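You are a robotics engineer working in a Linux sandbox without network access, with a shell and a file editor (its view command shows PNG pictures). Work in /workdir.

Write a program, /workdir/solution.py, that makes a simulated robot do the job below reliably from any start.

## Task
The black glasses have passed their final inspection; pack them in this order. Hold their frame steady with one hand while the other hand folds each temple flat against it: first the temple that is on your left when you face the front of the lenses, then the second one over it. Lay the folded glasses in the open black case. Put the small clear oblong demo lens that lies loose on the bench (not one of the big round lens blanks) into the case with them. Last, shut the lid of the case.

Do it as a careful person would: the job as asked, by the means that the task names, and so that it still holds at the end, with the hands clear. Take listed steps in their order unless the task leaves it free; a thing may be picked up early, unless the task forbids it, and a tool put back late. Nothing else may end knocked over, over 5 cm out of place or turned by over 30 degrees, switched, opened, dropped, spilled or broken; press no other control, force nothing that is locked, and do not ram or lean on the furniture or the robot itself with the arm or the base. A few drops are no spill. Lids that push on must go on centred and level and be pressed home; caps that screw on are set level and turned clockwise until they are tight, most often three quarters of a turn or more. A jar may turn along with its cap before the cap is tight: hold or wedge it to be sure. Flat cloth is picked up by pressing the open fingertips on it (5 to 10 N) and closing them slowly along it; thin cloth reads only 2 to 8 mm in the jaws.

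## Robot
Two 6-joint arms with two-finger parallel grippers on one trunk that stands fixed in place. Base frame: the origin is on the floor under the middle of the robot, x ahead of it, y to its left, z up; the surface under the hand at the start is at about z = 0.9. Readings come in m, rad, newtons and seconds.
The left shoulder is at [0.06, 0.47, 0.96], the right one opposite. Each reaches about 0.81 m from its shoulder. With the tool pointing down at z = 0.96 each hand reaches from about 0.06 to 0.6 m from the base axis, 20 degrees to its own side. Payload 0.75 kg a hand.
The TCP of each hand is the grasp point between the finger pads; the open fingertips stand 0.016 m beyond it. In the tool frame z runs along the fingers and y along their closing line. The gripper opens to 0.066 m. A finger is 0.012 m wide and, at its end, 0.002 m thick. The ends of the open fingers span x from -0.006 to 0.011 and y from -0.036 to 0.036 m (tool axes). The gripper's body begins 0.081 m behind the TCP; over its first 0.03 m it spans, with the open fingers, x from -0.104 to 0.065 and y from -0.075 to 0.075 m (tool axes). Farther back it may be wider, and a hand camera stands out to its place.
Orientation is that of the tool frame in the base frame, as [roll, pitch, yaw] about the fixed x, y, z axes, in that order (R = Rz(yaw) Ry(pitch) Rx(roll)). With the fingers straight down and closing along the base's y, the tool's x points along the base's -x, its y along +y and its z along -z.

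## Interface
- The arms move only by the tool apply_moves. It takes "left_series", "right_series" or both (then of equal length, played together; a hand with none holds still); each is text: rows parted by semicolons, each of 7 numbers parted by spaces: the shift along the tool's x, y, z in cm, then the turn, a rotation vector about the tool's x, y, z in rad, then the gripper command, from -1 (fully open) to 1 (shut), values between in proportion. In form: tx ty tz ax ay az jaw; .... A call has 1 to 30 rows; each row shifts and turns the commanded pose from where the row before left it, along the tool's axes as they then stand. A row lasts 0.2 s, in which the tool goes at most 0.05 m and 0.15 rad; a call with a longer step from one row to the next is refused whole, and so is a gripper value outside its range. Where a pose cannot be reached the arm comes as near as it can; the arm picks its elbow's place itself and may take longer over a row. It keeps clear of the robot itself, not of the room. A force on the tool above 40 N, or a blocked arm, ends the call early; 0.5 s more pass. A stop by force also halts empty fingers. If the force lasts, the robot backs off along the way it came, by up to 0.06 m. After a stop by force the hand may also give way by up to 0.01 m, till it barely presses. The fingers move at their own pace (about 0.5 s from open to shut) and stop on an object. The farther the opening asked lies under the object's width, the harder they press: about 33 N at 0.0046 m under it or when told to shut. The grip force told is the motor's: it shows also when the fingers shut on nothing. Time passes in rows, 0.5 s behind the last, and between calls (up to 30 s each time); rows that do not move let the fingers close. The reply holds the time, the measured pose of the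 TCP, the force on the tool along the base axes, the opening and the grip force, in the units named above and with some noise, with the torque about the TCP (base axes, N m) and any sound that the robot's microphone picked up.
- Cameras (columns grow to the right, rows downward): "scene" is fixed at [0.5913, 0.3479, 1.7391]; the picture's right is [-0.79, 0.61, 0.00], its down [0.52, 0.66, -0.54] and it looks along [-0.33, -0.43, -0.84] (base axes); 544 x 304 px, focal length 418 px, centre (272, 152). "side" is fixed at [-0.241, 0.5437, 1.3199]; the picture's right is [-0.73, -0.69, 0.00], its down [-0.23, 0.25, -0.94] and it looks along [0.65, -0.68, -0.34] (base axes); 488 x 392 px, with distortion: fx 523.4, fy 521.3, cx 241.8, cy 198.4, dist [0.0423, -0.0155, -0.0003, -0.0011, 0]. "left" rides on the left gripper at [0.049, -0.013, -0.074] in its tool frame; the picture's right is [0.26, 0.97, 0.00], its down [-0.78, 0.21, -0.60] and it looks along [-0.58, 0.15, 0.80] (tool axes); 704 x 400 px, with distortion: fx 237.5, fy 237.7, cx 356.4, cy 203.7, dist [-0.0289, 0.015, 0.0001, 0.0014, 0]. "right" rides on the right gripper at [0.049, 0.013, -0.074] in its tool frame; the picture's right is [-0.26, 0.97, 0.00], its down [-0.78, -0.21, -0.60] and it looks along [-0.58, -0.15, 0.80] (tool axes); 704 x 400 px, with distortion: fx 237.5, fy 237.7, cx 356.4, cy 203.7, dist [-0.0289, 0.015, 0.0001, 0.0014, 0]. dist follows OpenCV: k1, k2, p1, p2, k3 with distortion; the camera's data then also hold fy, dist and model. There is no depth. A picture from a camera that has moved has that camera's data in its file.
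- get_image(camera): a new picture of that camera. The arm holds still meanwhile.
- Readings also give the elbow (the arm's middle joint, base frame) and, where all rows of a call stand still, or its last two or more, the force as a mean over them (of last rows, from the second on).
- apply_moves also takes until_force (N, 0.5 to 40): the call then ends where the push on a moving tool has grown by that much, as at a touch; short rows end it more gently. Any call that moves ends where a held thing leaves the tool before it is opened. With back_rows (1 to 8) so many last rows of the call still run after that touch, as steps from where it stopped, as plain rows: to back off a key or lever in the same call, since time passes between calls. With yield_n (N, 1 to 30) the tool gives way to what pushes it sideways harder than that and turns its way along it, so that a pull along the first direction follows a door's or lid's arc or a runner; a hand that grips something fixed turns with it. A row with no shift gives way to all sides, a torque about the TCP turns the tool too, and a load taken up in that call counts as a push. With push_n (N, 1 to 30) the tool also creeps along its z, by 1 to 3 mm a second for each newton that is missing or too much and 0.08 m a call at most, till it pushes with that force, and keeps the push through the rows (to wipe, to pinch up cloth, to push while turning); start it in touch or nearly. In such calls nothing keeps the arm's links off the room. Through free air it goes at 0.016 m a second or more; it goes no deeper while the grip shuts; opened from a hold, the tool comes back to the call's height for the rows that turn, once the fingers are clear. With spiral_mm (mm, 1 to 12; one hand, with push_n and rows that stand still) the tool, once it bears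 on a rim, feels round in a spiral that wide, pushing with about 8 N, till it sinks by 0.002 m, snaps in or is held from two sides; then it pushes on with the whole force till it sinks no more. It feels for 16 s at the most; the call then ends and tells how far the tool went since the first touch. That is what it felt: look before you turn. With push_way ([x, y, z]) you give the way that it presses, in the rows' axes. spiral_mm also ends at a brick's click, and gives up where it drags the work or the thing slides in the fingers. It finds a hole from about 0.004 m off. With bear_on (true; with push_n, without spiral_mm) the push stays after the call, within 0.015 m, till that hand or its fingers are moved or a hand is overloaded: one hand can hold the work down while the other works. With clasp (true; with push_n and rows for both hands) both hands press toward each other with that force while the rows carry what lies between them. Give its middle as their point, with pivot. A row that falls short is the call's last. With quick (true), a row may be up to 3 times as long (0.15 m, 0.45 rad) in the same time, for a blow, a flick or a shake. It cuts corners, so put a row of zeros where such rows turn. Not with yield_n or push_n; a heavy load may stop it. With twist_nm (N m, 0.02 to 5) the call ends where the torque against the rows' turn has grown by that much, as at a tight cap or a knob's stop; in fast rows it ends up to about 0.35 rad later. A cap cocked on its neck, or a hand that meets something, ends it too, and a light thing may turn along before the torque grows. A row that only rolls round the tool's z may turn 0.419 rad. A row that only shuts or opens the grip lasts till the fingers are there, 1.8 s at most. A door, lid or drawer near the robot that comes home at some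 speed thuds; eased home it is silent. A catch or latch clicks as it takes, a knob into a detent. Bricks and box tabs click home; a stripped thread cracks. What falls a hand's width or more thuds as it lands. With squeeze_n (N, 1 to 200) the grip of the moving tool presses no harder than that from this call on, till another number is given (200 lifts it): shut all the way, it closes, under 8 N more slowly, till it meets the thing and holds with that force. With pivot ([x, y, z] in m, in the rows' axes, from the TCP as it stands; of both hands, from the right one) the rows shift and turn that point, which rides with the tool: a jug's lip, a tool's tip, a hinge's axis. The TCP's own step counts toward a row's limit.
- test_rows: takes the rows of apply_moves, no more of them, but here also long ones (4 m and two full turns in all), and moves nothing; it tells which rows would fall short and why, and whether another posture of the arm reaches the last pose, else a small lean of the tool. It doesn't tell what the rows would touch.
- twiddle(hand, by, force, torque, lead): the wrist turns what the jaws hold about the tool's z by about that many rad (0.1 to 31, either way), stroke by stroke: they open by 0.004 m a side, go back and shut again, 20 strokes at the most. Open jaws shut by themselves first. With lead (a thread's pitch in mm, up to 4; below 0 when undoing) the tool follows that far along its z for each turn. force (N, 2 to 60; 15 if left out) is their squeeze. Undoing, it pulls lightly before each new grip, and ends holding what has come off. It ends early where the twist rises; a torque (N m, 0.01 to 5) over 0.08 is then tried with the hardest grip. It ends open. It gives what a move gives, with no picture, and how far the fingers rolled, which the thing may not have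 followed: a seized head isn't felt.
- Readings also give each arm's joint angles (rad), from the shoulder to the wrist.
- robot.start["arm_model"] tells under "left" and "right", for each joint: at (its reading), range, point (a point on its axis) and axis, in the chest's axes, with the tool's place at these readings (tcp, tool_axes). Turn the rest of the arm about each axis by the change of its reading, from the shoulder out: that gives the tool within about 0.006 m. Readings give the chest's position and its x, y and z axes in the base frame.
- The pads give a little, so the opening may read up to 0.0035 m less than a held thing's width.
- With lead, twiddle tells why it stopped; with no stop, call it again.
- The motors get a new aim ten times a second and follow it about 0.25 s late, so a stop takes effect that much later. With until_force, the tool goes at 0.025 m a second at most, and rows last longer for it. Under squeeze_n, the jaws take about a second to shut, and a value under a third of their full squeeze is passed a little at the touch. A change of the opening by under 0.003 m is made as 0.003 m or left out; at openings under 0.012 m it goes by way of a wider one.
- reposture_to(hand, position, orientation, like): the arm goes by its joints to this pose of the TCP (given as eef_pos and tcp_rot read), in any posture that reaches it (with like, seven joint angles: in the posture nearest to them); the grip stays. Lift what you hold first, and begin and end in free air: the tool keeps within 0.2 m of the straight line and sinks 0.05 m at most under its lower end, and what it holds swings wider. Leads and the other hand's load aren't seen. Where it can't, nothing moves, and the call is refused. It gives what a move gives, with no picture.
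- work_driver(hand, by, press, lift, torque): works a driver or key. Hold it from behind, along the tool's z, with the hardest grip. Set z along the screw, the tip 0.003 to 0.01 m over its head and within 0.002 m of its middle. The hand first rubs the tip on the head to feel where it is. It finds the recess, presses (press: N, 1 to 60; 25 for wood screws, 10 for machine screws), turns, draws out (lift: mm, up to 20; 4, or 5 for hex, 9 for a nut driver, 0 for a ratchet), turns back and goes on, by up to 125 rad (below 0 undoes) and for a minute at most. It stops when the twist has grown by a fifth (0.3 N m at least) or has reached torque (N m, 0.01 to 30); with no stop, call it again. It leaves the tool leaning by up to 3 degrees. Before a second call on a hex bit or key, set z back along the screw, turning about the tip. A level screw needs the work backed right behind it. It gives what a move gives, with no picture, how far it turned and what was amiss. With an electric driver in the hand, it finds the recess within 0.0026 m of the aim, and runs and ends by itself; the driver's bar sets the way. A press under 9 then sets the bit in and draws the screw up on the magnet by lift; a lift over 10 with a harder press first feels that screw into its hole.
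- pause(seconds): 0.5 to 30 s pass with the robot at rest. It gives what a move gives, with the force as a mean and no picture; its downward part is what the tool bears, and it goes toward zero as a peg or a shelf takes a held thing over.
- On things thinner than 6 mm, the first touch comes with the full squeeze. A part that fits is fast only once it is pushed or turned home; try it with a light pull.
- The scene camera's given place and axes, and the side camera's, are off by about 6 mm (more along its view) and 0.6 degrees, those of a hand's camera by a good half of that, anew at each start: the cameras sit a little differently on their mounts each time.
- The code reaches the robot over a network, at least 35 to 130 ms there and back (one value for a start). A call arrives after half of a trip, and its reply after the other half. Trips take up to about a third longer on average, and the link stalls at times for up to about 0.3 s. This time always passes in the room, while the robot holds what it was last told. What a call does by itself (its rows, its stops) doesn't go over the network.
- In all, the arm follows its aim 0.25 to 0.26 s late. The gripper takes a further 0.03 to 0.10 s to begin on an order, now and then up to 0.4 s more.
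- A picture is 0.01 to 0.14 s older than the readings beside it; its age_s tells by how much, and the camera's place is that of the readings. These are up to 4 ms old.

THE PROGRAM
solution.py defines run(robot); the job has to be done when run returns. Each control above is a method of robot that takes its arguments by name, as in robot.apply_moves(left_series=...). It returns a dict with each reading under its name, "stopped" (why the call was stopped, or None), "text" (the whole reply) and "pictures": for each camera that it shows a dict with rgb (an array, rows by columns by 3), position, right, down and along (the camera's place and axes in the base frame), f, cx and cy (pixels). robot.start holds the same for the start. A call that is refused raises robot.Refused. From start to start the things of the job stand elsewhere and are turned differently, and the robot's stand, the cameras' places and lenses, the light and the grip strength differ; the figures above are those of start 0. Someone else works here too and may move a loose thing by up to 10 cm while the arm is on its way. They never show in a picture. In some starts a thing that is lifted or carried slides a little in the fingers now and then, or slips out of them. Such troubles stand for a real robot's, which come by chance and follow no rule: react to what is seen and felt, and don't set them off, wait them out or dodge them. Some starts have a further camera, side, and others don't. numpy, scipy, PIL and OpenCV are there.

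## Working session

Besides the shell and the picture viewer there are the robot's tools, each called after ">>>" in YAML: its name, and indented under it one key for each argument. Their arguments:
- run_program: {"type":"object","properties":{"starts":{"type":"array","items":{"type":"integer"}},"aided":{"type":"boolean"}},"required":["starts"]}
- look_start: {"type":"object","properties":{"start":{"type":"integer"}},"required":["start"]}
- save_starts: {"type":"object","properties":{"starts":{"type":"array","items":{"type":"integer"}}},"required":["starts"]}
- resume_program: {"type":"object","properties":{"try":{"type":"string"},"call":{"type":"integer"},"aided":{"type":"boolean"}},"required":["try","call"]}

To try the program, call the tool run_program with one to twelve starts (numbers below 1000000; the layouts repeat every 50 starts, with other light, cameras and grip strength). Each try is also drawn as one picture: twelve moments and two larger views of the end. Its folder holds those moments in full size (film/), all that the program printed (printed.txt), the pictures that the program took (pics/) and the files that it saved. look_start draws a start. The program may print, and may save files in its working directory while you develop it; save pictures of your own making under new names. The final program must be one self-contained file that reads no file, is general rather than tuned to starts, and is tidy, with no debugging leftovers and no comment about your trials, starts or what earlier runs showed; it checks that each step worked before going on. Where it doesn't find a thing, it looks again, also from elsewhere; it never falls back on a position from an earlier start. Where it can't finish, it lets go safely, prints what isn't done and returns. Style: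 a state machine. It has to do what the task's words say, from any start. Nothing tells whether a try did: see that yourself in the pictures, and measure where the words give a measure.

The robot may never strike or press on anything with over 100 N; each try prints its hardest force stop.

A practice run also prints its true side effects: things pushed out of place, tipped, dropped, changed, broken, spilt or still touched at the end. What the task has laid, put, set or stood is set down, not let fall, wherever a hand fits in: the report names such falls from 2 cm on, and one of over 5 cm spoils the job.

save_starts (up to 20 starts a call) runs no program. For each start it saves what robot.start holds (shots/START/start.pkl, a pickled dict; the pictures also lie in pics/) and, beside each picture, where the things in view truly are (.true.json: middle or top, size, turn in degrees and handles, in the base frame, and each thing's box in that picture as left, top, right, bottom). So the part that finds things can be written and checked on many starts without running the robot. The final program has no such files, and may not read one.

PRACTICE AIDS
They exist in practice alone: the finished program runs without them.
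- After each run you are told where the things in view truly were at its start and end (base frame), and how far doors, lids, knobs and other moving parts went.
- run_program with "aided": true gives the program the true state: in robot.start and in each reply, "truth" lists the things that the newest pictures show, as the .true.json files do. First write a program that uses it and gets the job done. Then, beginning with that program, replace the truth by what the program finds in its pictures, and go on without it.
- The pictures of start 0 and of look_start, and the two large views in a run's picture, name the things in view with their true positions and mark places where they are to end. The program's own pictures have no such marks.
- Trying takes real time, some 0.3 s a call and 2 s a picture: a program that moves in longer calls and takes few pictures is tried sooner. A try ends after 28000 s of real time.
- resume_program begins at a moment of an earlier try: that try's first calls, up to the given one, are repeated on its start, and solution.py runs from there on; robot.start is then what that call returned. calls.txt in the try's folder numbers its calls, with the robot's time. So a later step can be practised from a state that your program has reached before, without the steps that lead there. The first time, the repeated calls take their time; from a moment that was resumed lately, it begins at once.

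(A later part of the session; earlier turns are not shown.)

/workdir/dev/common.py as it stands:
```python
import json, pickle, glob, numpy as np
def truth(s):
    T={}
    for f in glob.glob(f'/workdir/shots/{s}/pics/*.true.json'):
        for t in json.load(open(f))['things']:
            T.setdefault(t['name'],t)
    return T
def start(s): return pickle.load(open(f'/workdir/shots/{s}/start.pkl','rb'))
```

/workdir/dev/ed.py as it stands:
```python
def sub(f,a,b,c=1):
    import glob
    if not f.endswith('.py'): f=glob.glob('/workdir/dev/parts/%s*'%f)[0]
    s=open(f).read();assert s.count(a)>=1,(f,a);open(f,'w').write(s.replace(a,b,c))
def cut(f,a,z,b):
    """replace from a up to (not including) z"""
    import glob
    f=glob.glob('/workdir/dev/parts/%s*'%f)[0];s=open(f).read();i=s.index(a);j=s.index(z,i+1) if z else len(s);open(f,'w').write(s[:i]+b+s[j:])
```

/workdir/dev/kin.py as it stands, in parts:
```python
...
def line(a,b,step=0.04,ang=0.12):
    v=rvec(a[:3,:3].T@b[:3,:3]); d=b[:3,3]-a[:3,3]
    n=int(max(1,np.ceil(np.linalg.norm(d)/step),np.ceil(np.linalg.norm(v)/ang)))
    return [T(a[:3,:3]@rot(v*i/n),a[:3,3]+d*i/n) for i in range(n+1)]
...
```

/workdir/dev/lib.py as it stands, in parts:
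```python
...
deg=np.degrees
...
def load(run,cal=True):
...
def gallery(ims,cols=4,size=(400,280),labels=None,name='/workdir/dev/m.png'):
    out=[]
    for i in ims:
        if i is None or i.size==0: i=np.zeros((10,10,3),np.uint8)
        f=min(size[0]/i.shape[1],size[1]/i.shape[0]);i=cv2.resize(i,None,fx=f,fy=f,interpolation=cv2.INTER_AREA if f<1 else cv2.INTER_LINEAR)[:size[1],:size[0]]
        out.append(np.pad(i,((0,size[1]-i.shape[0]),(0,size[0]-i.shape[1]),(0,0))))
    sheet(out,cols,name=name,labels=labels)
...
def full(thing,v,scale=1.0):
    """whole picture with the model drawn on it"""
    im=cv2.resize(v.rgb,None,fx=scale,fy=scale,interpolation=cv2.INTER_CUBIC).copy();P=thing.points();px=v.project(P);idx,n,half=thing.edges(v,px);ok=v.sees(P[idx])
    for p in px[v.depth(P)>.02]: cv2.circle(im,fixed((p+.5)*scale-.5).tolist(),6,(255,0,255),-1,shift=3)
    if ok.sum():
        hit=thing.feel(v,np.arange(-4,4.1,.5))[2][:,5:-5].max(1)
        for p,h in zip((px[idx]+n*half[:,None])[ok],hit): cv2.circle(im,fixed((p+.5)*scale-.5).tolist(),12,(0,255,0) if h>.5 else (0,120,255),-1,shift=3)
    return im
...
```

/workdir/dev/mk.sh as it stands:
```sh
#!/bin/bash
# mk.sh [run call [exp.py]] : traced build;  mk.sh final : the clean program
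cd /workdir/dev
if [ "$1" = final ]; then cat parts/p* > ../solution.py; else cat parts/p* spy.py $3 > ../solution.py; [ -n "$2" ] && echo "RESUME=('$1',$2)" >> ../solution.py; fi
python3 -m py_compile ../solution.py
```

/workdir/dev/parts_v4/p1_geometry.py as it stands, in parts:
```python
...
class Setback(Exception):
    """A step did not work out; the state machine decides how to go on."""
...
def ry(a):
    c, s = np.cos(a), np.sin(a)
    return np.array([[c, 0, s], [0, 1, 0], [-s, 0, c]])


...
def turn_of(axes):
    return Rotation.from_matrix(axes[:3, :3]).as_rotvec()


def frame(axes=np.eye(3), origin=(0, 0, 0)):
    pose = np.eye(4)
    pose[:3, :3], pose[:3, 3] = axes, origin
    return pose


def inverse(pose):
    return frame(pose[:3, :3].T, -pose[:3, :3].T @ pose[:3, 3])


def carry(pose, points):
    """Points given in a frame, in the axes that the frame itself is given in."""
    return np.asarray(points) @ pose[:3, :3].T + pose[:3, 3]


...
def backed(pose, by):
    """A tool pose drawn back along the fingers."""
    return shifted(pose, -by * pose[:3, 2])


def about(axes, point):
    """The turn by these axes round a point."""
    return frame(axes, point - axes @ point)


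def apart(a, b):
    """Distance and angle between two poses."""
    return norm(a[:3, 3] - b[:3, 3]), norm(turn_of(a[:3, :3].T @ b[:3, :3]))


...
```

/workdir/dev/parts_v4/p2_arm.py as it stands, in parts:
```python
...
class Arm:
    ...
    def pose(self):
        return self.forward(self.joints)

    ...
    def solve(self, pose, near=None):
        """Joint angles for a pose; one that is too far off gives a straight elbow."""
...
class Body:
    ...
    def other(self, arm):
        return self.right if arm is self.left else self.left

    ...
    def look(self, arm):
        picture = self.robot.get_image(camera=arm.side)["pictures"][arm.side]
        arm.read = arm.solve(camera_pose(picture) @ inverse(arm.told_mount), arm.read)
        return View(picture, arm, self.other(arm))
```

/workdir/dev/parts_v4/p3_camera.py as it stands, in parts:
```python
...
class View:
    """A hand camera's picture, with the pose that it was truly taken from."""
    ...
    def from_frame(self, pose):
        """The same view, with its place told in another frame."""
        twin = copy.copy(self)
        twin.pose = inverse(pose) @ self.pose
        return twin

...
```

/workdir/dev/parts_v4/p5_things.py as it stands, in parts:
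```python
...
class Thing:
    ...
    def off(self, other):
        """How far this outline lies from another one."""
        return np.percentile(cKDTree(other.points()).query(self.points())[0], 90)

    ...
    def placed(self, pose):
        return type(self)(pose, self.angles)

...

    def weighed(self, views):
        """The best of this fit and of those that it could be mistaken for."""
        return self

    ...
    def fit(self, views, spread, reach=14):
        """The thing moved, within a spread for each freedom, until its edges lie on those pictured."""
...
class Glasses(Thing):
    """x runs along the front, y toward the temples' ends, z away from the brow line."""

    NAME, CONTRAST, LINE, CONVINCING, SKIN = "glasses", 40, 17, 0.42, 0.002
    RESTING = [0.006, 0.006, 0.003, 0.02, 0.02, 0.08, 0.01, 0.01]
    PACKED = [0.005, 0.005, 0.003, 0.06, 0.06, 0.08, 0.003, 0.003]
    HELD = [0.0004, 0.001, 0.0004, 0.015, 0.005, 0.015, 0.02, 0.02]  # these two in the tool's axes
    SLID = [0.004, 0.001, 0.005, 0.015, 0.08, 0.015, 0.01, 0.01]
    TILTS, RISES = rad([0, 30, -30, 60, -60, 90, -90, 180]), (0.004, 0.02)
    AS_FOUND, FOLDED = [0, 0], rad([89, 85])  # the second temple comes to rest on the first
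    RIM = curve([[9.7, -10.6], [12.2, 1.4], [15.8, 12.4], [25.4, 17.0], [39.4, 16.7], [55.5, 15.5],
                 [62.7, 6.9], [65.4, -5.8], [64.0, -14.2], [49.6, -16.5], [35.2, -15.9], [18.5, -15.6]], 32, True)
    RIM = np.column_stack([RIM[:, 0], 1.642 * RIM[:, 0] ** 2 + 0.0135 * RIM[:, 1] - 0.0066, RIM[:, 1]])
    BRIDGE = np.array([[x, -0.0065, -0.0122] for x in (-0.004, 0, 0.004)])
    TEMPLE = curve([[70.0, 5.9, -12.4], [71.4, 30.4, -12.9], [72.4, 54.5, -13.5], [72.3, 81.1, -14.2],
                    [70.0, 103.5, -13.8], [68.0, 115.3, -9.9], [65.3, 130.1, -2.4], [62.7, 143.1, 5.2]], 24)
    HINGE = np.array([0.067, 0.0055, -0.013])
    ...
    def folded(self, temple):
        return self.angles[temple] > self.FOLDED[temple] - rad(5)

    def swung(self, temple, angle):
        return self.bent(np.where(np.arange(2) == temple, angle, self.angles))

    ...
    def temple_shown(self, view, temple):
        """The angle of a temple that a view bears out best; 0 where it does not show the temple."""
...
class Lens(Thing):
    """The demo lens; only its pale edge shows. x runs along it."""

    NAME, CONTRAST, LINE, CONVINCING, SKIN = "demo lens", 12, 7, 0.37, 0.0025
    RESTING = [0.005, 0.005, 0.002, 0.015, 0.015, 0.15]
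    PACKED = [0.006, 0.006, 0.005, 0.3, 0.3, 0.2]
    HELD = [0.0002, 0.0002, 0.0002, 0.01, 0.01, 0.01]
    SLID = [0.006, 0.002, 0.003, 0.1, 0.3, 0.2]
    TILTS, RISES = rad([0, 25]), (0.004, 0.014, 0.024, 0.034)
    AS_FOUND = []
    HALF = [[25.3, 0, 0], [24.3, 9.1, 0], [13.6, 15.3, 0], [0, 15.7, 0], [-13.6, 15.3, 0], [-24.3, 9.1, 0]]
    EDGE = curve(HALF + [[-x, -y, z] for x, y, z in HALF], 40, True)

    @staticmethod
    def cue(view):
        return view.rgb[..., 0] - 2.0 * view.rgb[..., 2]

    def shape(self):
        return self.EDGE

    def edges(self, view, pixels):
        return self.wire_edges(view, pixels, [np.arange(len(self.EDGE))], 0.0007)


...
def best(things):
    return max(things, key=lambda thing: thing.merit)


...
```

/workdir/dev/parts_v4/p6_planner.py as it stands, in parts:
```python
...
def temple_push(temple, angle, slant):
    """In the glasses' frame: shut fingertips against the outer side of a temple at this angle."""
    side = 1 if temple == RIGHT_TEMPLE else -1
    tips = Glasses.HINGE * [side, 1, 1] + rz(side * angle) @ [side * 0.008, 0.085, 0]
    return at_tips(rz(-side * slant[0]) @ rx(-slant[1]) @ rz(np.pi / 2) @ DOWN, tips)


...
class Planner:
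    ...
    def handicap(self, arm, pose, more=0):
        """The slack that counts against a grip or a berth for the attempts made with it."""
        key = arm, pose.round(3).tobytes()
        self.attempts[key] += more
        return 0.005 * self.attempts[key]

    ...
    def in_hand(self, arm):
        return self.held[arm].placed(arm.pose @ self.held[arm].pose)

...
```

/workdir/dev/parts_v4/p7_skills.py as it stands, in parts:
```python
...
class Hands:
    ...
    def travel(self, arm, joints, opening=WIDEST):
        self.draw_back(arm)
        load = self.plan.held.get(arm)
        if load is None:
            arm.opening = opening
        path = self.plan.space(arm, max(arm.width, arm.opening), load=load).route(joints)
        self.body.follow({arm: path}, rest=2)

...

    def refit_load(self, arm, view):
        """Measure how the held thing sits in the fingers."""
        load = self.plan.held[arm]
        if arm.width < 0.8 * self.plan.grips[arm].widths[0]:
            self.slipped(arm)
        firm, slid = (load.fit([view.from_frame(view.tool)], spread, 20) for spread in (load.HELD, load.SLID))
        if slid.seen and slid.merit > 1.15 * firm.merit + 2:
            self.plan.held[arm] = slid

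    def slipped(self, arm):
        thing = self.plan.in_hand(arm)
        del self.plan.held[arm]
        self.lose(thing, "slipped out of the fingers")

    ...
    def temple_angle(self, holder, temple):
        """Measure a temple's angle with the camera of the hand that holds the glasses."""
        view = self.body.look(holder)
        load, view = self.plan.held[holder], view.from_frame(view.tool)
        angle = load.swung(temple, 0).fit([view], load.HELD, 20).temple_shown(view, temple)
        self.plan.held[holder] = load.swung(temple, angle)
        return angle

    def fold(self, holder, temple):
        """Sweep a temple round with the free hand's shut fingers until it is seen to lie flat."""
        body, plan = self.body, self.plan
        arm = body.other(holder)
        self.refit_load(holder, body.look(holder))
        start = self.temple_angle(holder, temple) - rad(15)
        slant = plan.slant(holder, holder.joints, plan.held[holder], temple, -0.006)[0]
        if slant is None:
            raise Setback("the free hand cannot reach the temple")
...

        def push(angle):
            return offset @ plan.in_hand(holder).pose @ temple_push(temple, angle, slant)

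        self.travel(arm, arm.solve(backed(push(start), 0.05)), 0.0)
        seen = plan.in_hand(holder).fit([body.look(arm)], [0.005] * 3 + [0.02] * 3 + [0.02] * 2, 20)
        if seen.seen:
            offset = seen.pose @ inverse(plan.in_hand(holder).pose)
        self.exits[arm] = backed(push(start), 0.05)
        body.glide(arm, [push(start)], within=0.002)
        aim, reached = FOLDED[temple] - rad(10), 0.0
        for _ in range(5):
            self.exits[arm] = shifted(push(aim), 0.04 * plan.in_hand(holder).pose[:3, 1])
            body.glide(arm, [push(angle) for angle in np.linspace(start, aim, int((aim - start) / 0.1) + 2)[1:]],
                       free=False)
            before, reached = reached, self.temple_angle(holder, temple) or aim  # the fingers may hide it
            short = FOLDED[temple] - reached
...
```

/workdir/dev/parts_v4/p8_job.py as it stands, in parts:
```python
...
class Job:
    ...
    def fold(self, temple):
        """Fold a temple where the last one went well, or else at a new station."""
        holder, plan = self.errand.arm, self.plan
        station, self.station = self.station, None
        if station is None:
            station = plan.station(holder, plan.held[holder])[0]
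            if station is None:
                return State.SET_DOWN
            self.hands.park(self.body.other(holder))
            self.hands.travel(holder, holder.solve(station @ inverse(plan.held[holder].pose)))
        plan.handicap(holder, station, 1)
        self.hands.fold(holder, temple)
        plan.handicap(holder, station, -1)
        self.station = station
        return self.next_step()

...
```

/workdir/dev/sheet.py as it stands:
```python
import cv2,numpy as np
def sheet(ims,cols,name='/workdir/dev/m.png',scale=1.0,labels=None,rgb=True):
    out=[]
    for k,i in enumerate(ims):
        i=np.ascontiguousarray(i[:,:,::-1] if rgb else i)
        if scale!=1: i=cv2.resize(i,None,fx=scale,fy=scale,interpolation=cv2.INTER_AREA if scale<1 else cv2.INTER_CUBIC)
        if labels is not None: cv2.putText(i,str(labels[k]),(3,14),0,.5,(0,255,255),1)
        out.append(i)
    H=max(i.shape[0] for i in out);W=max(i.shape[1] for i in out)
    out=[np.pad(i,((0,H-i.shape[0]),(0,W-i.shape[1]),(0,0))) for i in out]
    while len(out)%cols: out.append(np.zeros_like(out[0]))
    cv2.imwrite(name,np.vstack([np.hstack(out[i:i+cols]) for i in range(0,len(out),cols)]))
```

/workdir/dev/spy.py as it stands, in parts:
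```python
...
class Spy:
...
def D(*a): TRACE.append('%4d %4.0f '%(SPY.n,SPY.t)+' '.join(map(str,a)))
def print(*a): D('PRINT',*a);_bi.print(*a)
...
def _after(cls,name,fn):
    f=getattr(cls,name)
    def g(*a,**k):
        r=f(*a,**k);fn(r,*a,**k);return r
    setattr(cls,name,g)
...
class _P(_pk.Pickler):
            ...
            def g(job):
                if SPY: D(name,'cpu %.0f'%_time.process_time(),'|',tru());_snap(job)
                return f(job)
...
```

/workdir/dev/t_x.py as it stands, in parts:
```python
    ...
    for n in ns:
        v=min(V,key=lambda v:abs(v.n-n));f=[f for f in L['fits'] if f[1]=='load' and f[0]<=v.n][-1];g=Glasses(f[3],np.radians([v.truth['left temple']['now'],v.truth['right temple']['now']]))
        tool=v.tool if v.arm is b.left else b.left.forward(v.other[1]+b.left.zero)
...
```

```bash
cd /workdir/dev; cat > t_slide.py <<'E'
from lib import *
import time
S=pickle.load(open('/tmp/slides.pkl','rb'))
def mk(d):
    v=View.__new__(View);v.__dict__.update(d);v.layers={};return v
ims=[];lab=[]
for s in S:
    h0,h1,p=map(mk,s['views']);load=Glasses(*s['held'][1:]);tool=h1.tool;pv=p.from_frame(tool)
    t=time.time()
    F=[load.placed(about(ry(a),np.array([0,0,.005]))@load.pose).fit([pv],[.005,.005,.005,.02,.08,.02,.02,.02],20) for a in rad(np.arange(-48,49,8))]
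    k=int(np.argmax([f.merit for f in F]));f=F[k];z=F[6]
    r=deg(turn_of(f.pose[:3,:3]@load.pose[:3,:3].T));d=(carry(f.pose@inverse(load.pose),[0,0,.005])-[0,0,.005])*1e3
    far=[g for g in F if apart(g.pose,f.pose)[1]>.12]
    print(s['run'][1:3],s['run'][9:],s['n'],s['what'][5],'r',r.round(0),'d',d.round(0),'%.2f/%d'%(f.support,f.probes),'z %.2f'%z.support,'next %.2f'%max(g.support for g in far))
    if len(ims)<4 and s['run'] in('026_start37','026_start38','026_start31') and s['what'][5]=='F': ims.append(full(f,pv));lab.append('%s %d'%(s['run'],s['n']))
gallery(ims,2,(704,400),lab)
E
time python3 t_slide.py | sed -E 's/ +/ /g; s/\[ /[/g; s/\.( |\])/\1/g' | paste - - 
```

```text
21 10 34 F r [-0 0 0] d [3 -3 7] 0.84/200 z 0.84 next 0.42	21 10 49 S r [-1 -1 0] d [4 1 5] 0.73/166 z 0.71 next 0.48
21 2 37 F r [1 0 -1] d [3 0 -1] 0.85/185 z 0.85 next 0.31	21 2 50 S r [1 1 -1] d [5 1 -1] 0.91/146 z 0.91 next 0.53
21 4 35 F r [-1 1 -0] d [-1 -0 0] 0.82/180 z 0.82 next 0.47	21 4 52 S r [-1 1 -0] d [-1 -2 -1] 0.88/163 z 0.88 next 0.29
22 12 43 F r [-1 -1 1] d [-0 -1 0] 0.87/202 z 0.86 next 0.28	22 12 56 S r [-1 -1 0] d [-1 -2 1] 0.91/157 z 0.91 next 0.27
22 36 47 F r [-1 -2 0] d [7 -6 3] 0.75/205 z 0.75 next 0.21	22 36 64 S r [-2 2 -0] d [8 -4 -2] 0.93/163 z 0.93 next 0.30
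22 5 56 F r [-1 -1 0] d [2 0 2] 0.79/202 z 0.79 next 0.22	22 5 69 S r [-1 -1 -0] d [1 2 2] 0.94/166 z 0.94 next 0.27
22 6 36 F r [-0 -0 -1] d [7 1 -3] 0.80/202 z 0.80 next 0.32	22 6 48 S r [0 -0 -1] d [6 3 -3] 0.93/154 z 0.93 next 0.37
22 7 34 F r [-1 -2 2] d [1 -5 -2] 0.79/202 z 0.79 next 0.24	22 7 49 S r [-1 0 -0] d [-0 -1 2] 0.83/164 z 0.83 next 0.23
22 8 38 F r [-1 1 0] d [-1 -1 -0] 0.84/201 z 0.84 next 0.27	22 8 51 S r [-1 -0 1] d [-3 -2 0] 0.88/154 z 0.88 next 0.28
22 9 35 F r [-0 1 0] d [1 -1 1] 0.82/203 z 0.82 next 0.32	22 9 47 S r [-1 -0 0] d [1 -2 0] 0.88/135 z 0.88 next 0.36
24 11 62 F r [-1 -1 0] d [3 -0 1] 0.84/202 z 0.84 next 0.19	24 11 77 S r [-1 -1 0] d [1 -2 -1] 0.91/162 z 0.91 next 0.26
24 13 37 F r [-0 0 0] d [1 -0 0] 0.87/201 z 0.86 next 0.23	24 13 52 S r [-1 0 -0] d [1 -2 -4] 0.90/143 z 0.90 next 0.38
24 14 35 F r [-1 1 -0] d [3 -1 -0] 0.84/200 z 0.84 next 0.35	24 14 48 S r [-1 0 0] d [2 -1 -1] 0.92/164 z 0.92 next 0.28
24 15 39 F r [-0 -1 0] d [6 1 0] 0.81/203 z 0.81 next 0.20	24 15 51 S r [1 -0 0] d [8 3 -0] 0.92/148 z 0.92 next 0.42
24 16 35 F r [-1 1 -0] d [3 -1 -2] 0.81/200 z 0.81 next 0.26	24 16 51 S r [-1 0 -0] d [2 -1 -1] 0.94/166 z 0.94 next 0.40
24 17 34 F r [1 -0 0] d [4 -1 9] 0.80/205 z 0.80 next 0.46	24 17 49 S r [1 0 -0] d [5 0 8] 0.91/154 z 0.91 next 0.37
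24 18 35 F r [0 -0 0] d [3 -5 0] 0.86/204 z 0.86 next 0.24	24 18 50 S r [-1 -1 1] d [1 -3 2] 0.89/162 z 0.89 next 0.21
24 19 38 F r [-1 1 -0] d [-1 -0 -0] 0.93/198 z 0.92 next 0.33	24 19 51 S r [-1 1 -1] d [-2 0 -0] 0.93/166 z 0.93 next 0.42
24 20 59 F r [-1 -0 0] d [1 -7 -2] 0.82/201 z 0.82 next 0.19	24 20 73 S r [-1 0 -0] d [1 -8 -2] 0.90/160 z 0.91 next 0.34
24 21 35 F r [-0 0 -0] d [2 -3 -1] 0.87/200 z 0.87 next 0.25	24 21 48 S r [-0 0 -0] d [0 -1 2] 0.94/164 z 0.93 next 0.44
25 22 34 F r [-0 0 0] d [2 1 -0] 0.87/200 z 0.87 next 0.26	25 22 46 S r [-1 -0 0] d [-1 2 1] 0.88/167 z 0.88 next 0.30
25 23 59 F r [1 1 -0] d [4 5 -5] 0.84/201 z 0.84 next 0.26	25 23 71 S r [0 1 -0] d [4 2 -7] 0.88/149 z 0.88 next 0.36
25 24 42 F r [1 -1 -1] d [-0 -1 4] 0.78/207 z 0.78 next 0.53	25 24 57 S r [1 -0 -0] d [1 2 0] 0.89/144 z 0.89 next 0.26
25 24 74 S r [-0 -2 -0] d [0 2 1] 0.59/151 z 0.59 next 0.17	25 24 87 S r [-0 -1 -0] d [0 2 1] 0.58/150 z 0.54 next 0.15
25 24 99 S r [-0 -1 -0] d [0 2 0] 0.57/154 z 0.57 next 0.15	25 24 111 S r [-0 -1 -0] d [1 1 1] 0.56/154 z 0.57 next 0.12
25 24 123 S r [0 -1 -0] d [1 1 1] 0.57/153 z 0.55 next 0.18	25 24 136 S r [0 -1 -0] d [1 2 1] 0.55/152 z 0.54 next 0.15
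25 24 148 S r [0 -1 0] d [2 -1 2] 0.56/152 z 0.56 next 0.14	25 24 162 S r [-0 -1 -0] d [1 1 1] 0.55/155 z 0.54 next 0.14
25 24 175 S r [0 -1 0] d [2 -1 2] 0.56/151 z 0.56 next 0.12	25 24 188 S r [-0 -1 -0] d [2 -1 2] 0.56/153 z 0.55 next 0.14
25 24 201 S r [-0 -1 -0] d [1 1 1] 0.57/151 z 0.54 next 0.16	25 25 35 F r [-0 -0 1] d [1 -1 1] 0.87/205 z 0.86 next 0.27
25 25 50 S r [-1 -1 1] d [-1 -3 0] 0.92/163 z 0.92 next 0.24	25 26 39 F r [1 -0 -0] d [-5 -1 -1] 0.81/190 z 0.80 next 0.26
25 26 53 S r [1 -1 -0] d [-2 0 1] 0.69/164 z 0.68 next 0.25	25 27 38 F r [-1 0 -0] d [1 4 -0] 0.77/199 z 0.76 next 0.21
25 27 55 S r [-0 1 -0] d [2 6 -2] 0.93/160 z 0.93 next 0.23	25 28 35 F r [-1 1 -1] d [4 -3 -1] 0.88/204 z 0.88 next 0.29
25 28 48 S r [-3 1 -1] d [4 -2 -0] 0.93/163 z 0.93 next 0.33	25 29 60 F r [-0 -0 0] d [2 3 -2] 0.83/200 z 0.83 next 0.27
25 29 72 S r [-1 -1 0] d [1 2 -2] 0.93/166 z 0.93 next 0.26	25 30 35 F r [-1 -1 -0] d [1 -2 0] 0.86/199 z 0.86 next 0.24
25 30 49 S r [-2 -0 -1] d [0 -3 -2] 0.86/162 z 0.86 next 0.40	26 31 39 F r [-1 -0 1] d [-1 1 2] 0.83/204 z 0.83 next 0.30
26 31 52 S r [-1 -0 -0] d [-0 1 -0] 0.92/159 z 0.92 next 0.32	26 32 35 F r [1 -0 -1] d [4 5 1] 0.83/203 z 0.82 next 0.40
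26 32 48 S r [1 -1 -1] d [5 4 1] 0.92/166 z 0.92 next 0.32	26 33 66 F r [1 2 0] d [-3 -3 8] 0.82/203 z 0.82 next 0.50
26 33 83 S r [2 2 0] d [-1 -1 6] 0.89/149 z 0.89 next 0.54	26 34 43 F r [-0 -0 1] d [3 4 0] 0.82/200 z 0.82 next 0.30
26 34 55 S r [-1 -1 0] d [1 5 -0] 0.86/161 z 0.86 next 0.29	26 35 37 F r [-0 0 -0] d [9 -2 1] 0.80/205 z 0.80 next 0.28
26 35 50 S r [-1 -0 0] d [7 -2 0] 0.94/164 z 0.94 next 0.32	26 37 34 F r [-0 -32 -1] d [7 -0 -1] 0.84/156 z 0.15 next 0.25
26 37 45 F r [-0 -25 -1] d [7 -3 -1] 0.89/185 z 0.10 next 0.37	26 37 59 S r [-1 -14 -0] d [3 -2 2] 0.92/174 z 0.72 next 0.27
26 37 73 S r [-1 -14 -0] d [2 1 4] 0.76/141 z 0.21 next 0.24	26 38 79 F r [1 -0 -1] d [-1 2 3] 0.83/203 z 0.83 next 0.35
26 38 93 F r [2 -2 -1] d [-0 0 5] 0.60/200 z 0.59 next 0.34	26 38 109 F r [1 -2 -2] d [-0 2 2] 0.56/202 z 0.56 next 0.17
26 38 120 S r [2 -1 -1] d [0 3 -0] 0.89/160 z 0.89 next 0.54	26 39 62 F r [-1 1 -1] d [-1 -0 1] 0.79/203 z 0.79 next 0.24
26 39 78 S r [0 1 -1] d [-1 2 2] 0.88/155 z 0.88 next 0.25	
real	0m14.510s
user	0m14.419s
sys	0m0.285s
```

View /workdir/dev/m.png

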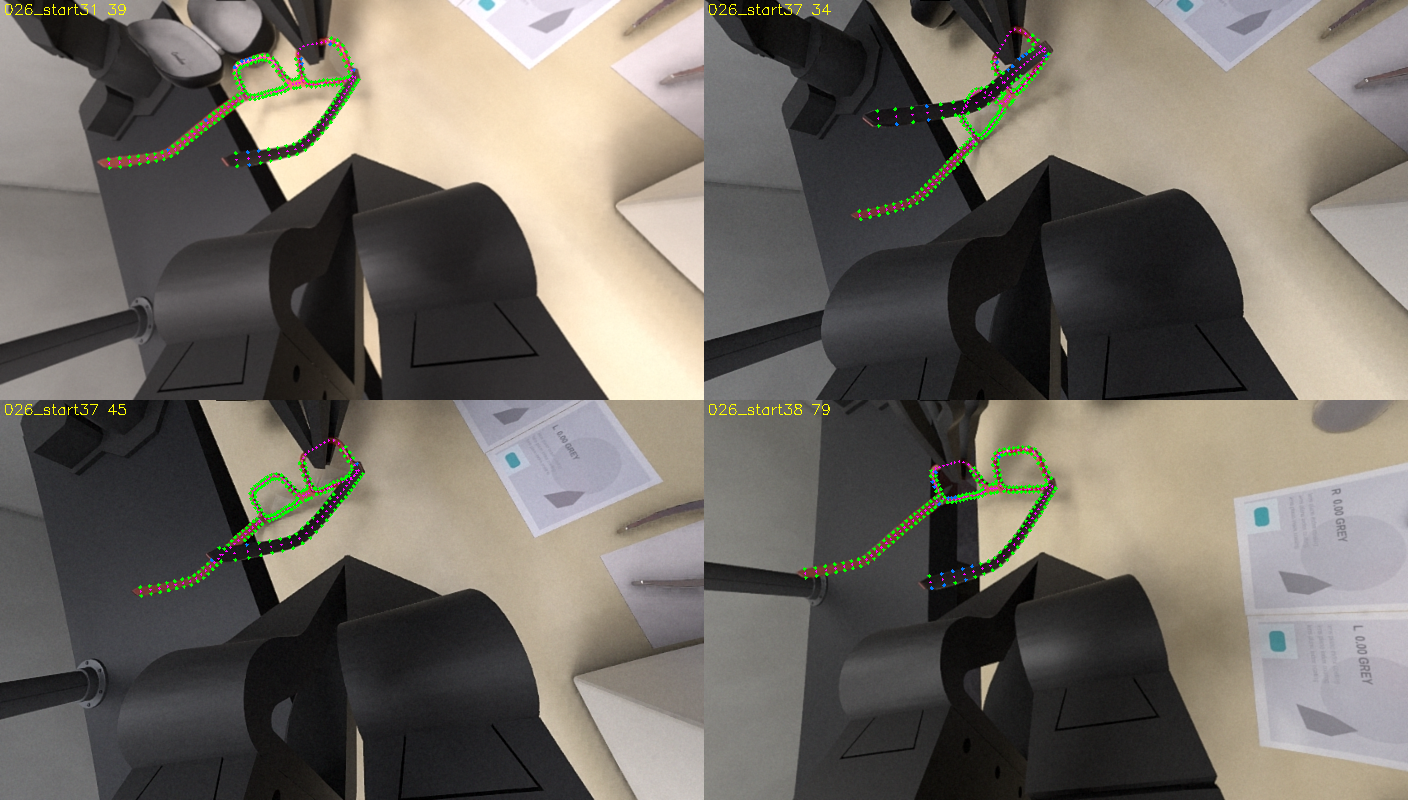

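```bash
cd /workdir/dev; cat > t_slide2.py <<'E'
from lib import *
S=pickle.load(open('/tmp/slides.pkl','rb'))
def mk(d):
    v=View.__new__(View);v.__dict__.update(d);v.layers={};return v
ims=[];lab=[]
for s in S:
    h0,h1,p=map(mk,s['views']);load=Glasses(*s['held'][1:]);tool=h1.tool;pv=h1.from_frame(tool)
    F=[load.placed(about(ry(a),np.array([0,0,.005]))@load.pose).fit([pv],Glasses.SLID,20) for a in rad(np.arange(-48,49,8))]
    f=best(F);z=load.fit([pv],Glasses.HELD,20)
    r=deg(turn_of(f.pose[:3,:3]@load.pose[:3,:3].T));d=(carry(f.pose@inverse(load.pose),[0,0,.005])-[0,0,.005])*1e3
    if abs(r[1])>3 or 'start37' in s['run']: print(s['run'][1:3],s['run'][9:],s['n'],s['what'][5],'r',r.round(0),'d',d.round(0),'%.2f/%d m %.0f'%(f.support,f.probes,f.merit),'z %.2f/%d m %.0f'%(z.support,z.probes,z.merit))
    if s['run'] in('026_start37',): ims.append(full(f,pv));lab.append('%s %d'%(s['run'],s['n']))
gallery(ims,2,(704,400),lab)
E
time python3 t_slide2.py | sed -E 's/ +/ /g; s/\[ /[/g; s/\.( |\])/\1/g'
```

```text
22 12 43 F r [-0 -4 0] d [-3 -1 7] 0.75/55 m 30 z 0.70/54 m 27
22 12 56 S r [-1 -4 1] d [-2 -1 2] 0.69/66 m 33 z 0.64/64 m 28
22 36 47 F r [-1 -6 -1] d [-1 -0 11] 0.70/61 m 31 z 0.60/51 m 20
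22 6 36 F r [1 -4 0] d [2 0 4] 0.79/77 m 45 z 0.70/74 m 37
22 7 34 F r [-1 11 0] d [0 -1 6] 0.44/67 m 16 z 0.45/49 m 12
22 7 49 S r [-1 -9 1] d [3 -1 0] 0.64/55 m 24 z 0.59/51 m 20
22 8 51 S r [-0 4 -0] d [-1 -1 4] 0.65/52 m 23 z 0.67/50 m 23
22 9 35 F r [-0 -3 1] d [1 -0 4] 0.74/52 m 28 z 0.75/48 m 26
22 9 47 S r [-0 -3 1] d [1 -1 2] 0.69/52 m 25 z 0.71/51 m 26
24 11 77 S r [-1 -4 1] d [-4 -1 2] 0.70/64 m 32 z 0.62/61 m 26
24 14 48 S r [-1 -10 2] d [2 -1 -0] 0.67/62 m 29 z 0.59/56 m 22
24 15 51 S r [-1 -4 0] d [4 2 -3] 0.85/64 m 42 z 0.76/62 m 35
24 16 35 F r [-0 -4 1] d [-2 -0 6] 0.81/56 m 34 z 0.77/53 m 30
24 16 51 S r [-1 -8 1] d [1 -1 2] 0.67/57 m 27 z 0.65/53 m 24
24 18 35 F r [1 -4 1] d [1 -1 3] 0.77/56 m 32 z 0.76/55 m 31
24 18 50 S r [-0 -7 1] d [2 -1 1] 0.67/54 m 25 z 0.62/53 m 22
24 20 59 F r [-0 -5 0] d [-2 0 7] 0.81/59 m 36 z 0.74/58 m 31
24 20 73 S r [-0 -9 1] d [-0 -1 -1] 0.68/60 m 29 z 0.59/58 m 23
25 22 34 F r [0 -5 1] d [-1 -0 7] 0.79/60 m 35 z 0.78/55 m 32
25 22 46 S r [-0 -8 1] d [1 -1 -0] 0.70/56 m 28 z 0.62/55 m 23
25 23 71 S r [-0 -5 1] d [1 -0 -2] 0.66/49 m 22 z 0.62/49 m 20
25 24 74 S r [0 -3 0] d [-5 1 9] 0.34/86 m 12 z 0.30/74 m 7
25 24 87 S r [1 26 0] d [5 -1 -1] 0.45/48 m 12 z 0.32/76 m 9
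25 24 175 S r [1 5 -1] d [-2 1 2] 0.36/70 m 11 z 0.35/77 m 12
25 26 39 F r [0 -4 -1] d [-1 1 5] 0.77/54 m 31 z 0.70/53 m 27
25 26 53 S r [0 -4 -1] d [-1 1 6] 0.74/76 m 41 z 0.69/71 m 35
25 27 55 S r [-1 -6 0] d [1 -0 2] 0.66/70 m 33 z 0.60/69 m 27
25 29 60 F r [-0 -3 1] d [-0 -0 3] 0.76/52 m 29 z 0.74/49 m 27
25 29 72 S r [-0 6 -0] d [-1 -1 2] 0.63/53 m 23 z 0.62/49 m 20
26 31 52 S r [-0 -5 1] d [1 0 1] 0.77/49 m 28 z 0.74/50 m 27
26 33 83 S r [-0 -4 1] d [1 0 2] 0.79/82 m 49 z 0.67/75 m 35
26 34 55 S r [-0 -3 1] d [1 -1 1] 0.71/58 m 29 z 0.65/57 m 26
26 37 34 F r [-0 -36 -1] d [5 -1 3] 0.71/43 m 22 z 0.28/41 m 3
26 37 45 F r [0 -24 -1] d [5 -2 -0] 0.75/38 m 21 z 0.33/38 m 5
26 37 59 S r [-1 -18 0] d [2 0 -5] 0.52/47 m 15 z 0.48/44 m 12
26 37 73 S r [-1 -13 0] d [2 1 1] 0.62/48 m 20 z 0.53/43 m 14
26 39 78 S r [-0 -8 1] d [2 -0 -0] 0.67/52 m 24 z 0.56/51 m 18
real	0m13.779s
user	0m13.752s
sys	0m0.224s
```

View /workdir/dev/m.png

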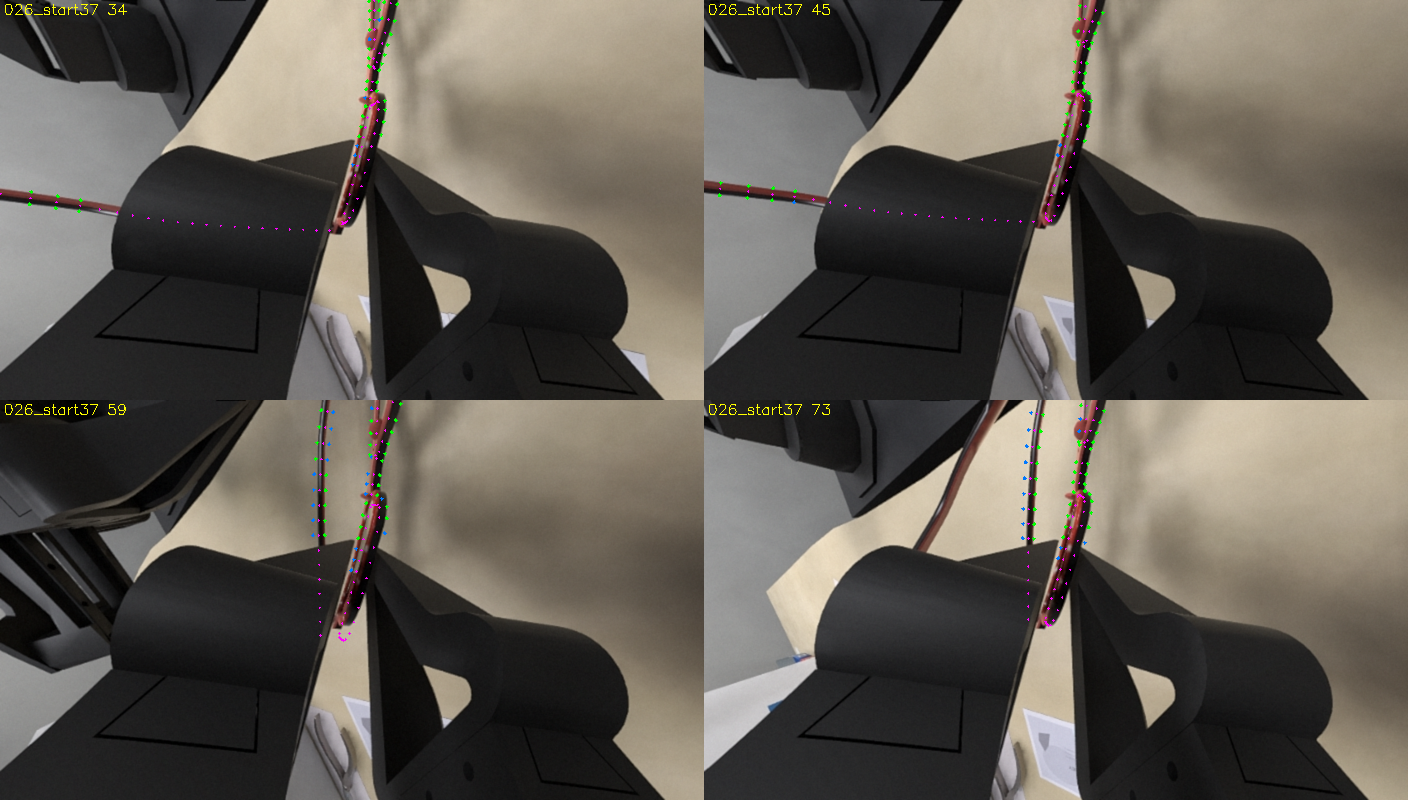

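```bash
cd /workdir/dev; cat > t_slide3.py <<'E'
from lib import *
S=pickle.load(open('/tmp/slides.pkl','rb'))
def mk(d):
    v=View.__new__(View);v.__dict__.update(d);v.layers={};return v
E=[]
for s in S:
    h0,h1,p=map(mk,s['views']);load=Glasses(*s['held'][1:]);tool=h1.tool;pv=p.from_frame(tool)
    f=best(load.placed(frame(ry(a))@load.pose).fit([pv],[.005,.005,.005,.02,.08,.02,.02,.02],20) for a in rad(np.arange(-48,49,8)))
    T=[p.truth[n]['now'] for n in('left temple','right temple')];A=[deg(f.temple_shown(pv,k)) for k in(0,1)]
    e=np.subtract(A,T);E.append(np.r_[e,T])
    if np.abs(e).max()>3: print(s['run'],s['n'],T,np.round(A,1))
E=np.array(E)
for k in(0,1):
    m=E[:,2+k]>75;print(k,m.sum(),np.percentile(E[m,k],[0,10,50,90,100]),np.percentile(E[m,2+k],[0,10,50,90,100]))
E
time python3 t_slide3.py
```

```text
022_start7 34 [10.7, -0.0] [4.  0.5]
024_start14 48 [89.0, 0.1] [85.5  0. ]
025_start28 35 [0.7, 0.1] [0.5 3.5]
0 51 [-3.5 -2.5 -0.5  0.   0. ] [85. 89. 89. 89. 89.]
1 11 [-1.2 -1.2 -1.2 -0.7 -0.7] [85.2 85.2 85.2 85.2 85.2]
real	2m6.762s
user	2m6.681s
sys	0m0.260s
```

```bash
cd /workdir/dev; cat > /tmp/e.py <<'E'
from ed import *
sub('p5','''    def weighed(self, views):
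        """The best of this fit and''','''    def turned(self, angle):
        """Of a held thing: a copy that has turned about the fingers' closing line."""
        return self.placed(frame(ry(angle)) @ self.pose)

    def slid(self, view, spread):
        """Of a held thing: the best fit, however it may have turned in the fingers."""
        return best(self.turned(angle).fit([view], spread, 20) for angle in self.SLIDES)

    def weighed(self, views):
        """The best of this fit and''')
sub('p5','''    HELD = [0.0004, 0.001, 0.0004, 0.015, 0.005, 0.015, 0.02, 0.02]  # these two in the tool's axes
    SLID = [0.004, 0.001, 0.005, 0.015, 0.08, 0.015, 0.01, 0.01]
''','''    HELD = [0.0004, 0.001, 0.0004, 0.015, 0.005, 0.015, 0.02, 0.02]  # these four in the tool's axes
    SLID = [0.004, 0.001, 0.005, 0.015, 0.08, 0.015, 0.01, 0.01]
    SHIFTED = [0.003, 0.001, 0.003, 0.015, 0.005, 0.015, 0.01, 0.01]
    SIGHTED = [0.005, 0.005, 0.005, 0.02, 0.08, 0.02, 0.02, 0.02]
    SLIDES, DOUBT = rad(np.arange(-64, 65, 8)), 1.8  # the holding hand sees the front edge-on
''')
sub('p5','''    SLID = [0.006, 0.002, 0.003, 0.1, 0.3, 0.2]
''','''    SLID = [0.006, 0.002, 0.003, 0.1, 0.3, 0.2]
    SLIDES, DOUBT = [0.0], 1.15
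''')
cut('p7','    def refit_load(','    def slipped(','''    def refit_load(self, arm, view):
        """Measure how the held thing sits in the fingers."""
        load, view = self.plan.held[arm], view.from_frame(view.tool)
        if arm.width < 0.8 * self.plan.grips[arm].widths[0]:
            self.slipped(arm)
        firm, slid = load.fit([view], load.HELD, 20), load.slid(view, load.SLID)
        if slid.seen and slid.merit > load.DOUBT * max(firm.merit, 0) + 2:
            self.plan.held[arm] = slid

''')
cut('p7','    def fold(self, holder','        self.exits[arm] = backed(push(start), 0.05)','''    def sight_load(self, holder, temple):
        """Check the held glasses with the other hand's camera; returns how far that hand's reckoning is off."""
        load = self.plan.held[holder]
        view = self.body.look(self.body.other(holder)).from_frame(holder.pose)
        seen = load.slid(view, Glasses.SIGHTED)
        if not seen.seen:
            return np.eye(4)
        slide = turn_of(seen.pose @ inverse(load.pose))[1]
        if abs(slide) > rad(5):
            view = self.body.look(holder)
            self.plan.held[holder] = load.turned(slide).fit([view.from_frame(view.tool)], Glasses.SHIFTED, 20)
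            raise Setback("the glasses have turned in the fingers")
        self.plan.held[holder] = load.swung(temple, seen.temple_shown(view, temple))
        return holder.pose @ seen.pose @ inverse(holder.pose @ load.pose)

    def fold(self, holder, temple):
        """Sweep a temple round with the free hand's shut fingers until it is seen to lie flat."""
        body, plan = self.body, self.plan
        arm = body.other(holder)
        start = self.temple_angle(holder, temple) - rad(15)
        slant = plan.slant(holder, holder.joints, plan.held[holder], temple, -0.006)[0]
        if slant is None:
            raise Setback("the free hand cannot reach the temple")
        offset = np.eye(4)

        def push(angle):
            return offset @ plan.in_hand(holder).pose @ temple_push(temple, angle, slant)

        self.travel(arm, arm.solve(backed(push(start), 0.05)), 0.0)
        offset = self.sight_load(holder, temple)
        if plan.held[holder].folded(temple):
            return
''')
sub('p8','''        plan.handicap(holder, station, 1)
        self.hands.fold(holder, temple)
''','''        before = plan.held[holder]
        self.hands.refit_load(holder, self.body.look(holder))
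        if plan.held[holder] is not before:
            raise Setback("the glasses have slid in the fingers")
        plan.handicap(holder, station, 1)
        self.hands.fold(holder, temple)
''')
E
python3 /tmp/e.py; grep -n "def fold" -A32 parts/p8_job.py | head -40
```

```text
92:    def fold(self, temple):
93-        """Fold a temple where the last one went well, or else at a new station."""
94-        holder, plan = self.errand.arm, self.plan
95-        station, self.station = self.station, None
96-        if station is None:
97-            station = plan.station(holder, plan.held[holder])[0]
98-            if station is None:
99-                return State.SET_DOWN
100-            self.hands.park(self.body.other(holder))
101-            self.hands.travel(holder, holder.solve(station @ inverse(plan.held[holder].pose)))
102-        plan.handicap(holder, station, 1)
103-        self.hands.fold(holder, temple)
104-        plan.handicap(holder, station, -1)
105-        self.station = station
106-        return self.next_step()
107-
108:    def fold_first(self):
109-        return self.fold(LEFT_TEMPLE)
110-
111:    def fold_second(self):
112-        return self.fold(RIGHT_TEMPLE)
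113-
114-    def stow(self):
115-        """Lay the load in the case, or down again if the grip does not suit the case."""
116-        arm, plan = self.errand.arm, self.plan
117-        if plan.stowage(arm, plan.held[arm], -0.004)[0] is not None:
118-            self.hands.refit_load(arm, self.hands.inspect(arm, Case, 2)[-1])
119-        berth = plan.stowage(arm, plan.held[arm], -0.004)[0]
120-        if berth is None:
121-            return State.SET_DOWN
122-        self.hands.stow(arm, *berth)
123-        self.hands.check_packed(arm)
124-        return self.next_step()
125-
126-    stow_glasses = stow_lens = stow
127-
128-    def right_case(self):
129-        """Bring a case that has tipped onto its lid back onto its bottom."""
130-        self.hands.push(self.plan.rim_sweep)
131-        self.plan.note(self.plan.things[Case].standing(Case.OPEN))Traceback (most recent call last):
  File "/tmp/e.py", line 1, in <module>
    from ed import *
ModuleNotFoundError: No module named 'ed'
```

```bash
cd /workdir/dev; python3 - <<'E'
s=open('/tmp/e.py').read()
s=s.replace('''"""Measure how the held thing sits in the fingers."""
        load, view''','''"""Measure how the held thing sits in the fingers; returns whether it has slid."""
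        load, view''')
s=s.replace('''            self.plan.held[arm] = slid

''','''            self.plan.held[arm] = slid
        return self.plan.held[arm] is slid

''')
s=s.replace('''        before = plan.held[holder]
        self.hands.refit_load(holder, self.body.look(holder))
        if plan.held[holder] is not before:
            raise''','''        if self.hands.refit_load(holder, self.body.look(holder)):
            raise''')
exec(s)
E
cat >> spy.py <<'E'
_after(Hands,'sight_load',lambda o,s,h,t:D('  sight off',((carry(o,s.plan.in_hand(h).pose[:3,3])-s.plan.in_hand(h).pose[:3,3])*1e3).round(),np.degrees(turn_of(o)).round(),np.degrees(s.plan.held[h].angles).round(1)))
E
./mk.sh; cat ../runs/026_start37/calls.txt | sed -n 30,40p | cut -c1-150
```

```text
30 54.4 s apply_moves
31 55.8 s apply_moves
32 56.8 s apply_moves
33 58.1 s apply_moves
34 58.2 s get_image
35 63.4 s apply_moves
36 63.5 s get_image
37 63.6 s get_image
38 69.4 s apply_moves
39 69.5 s get_image
40 70.9 s apply_moves
```

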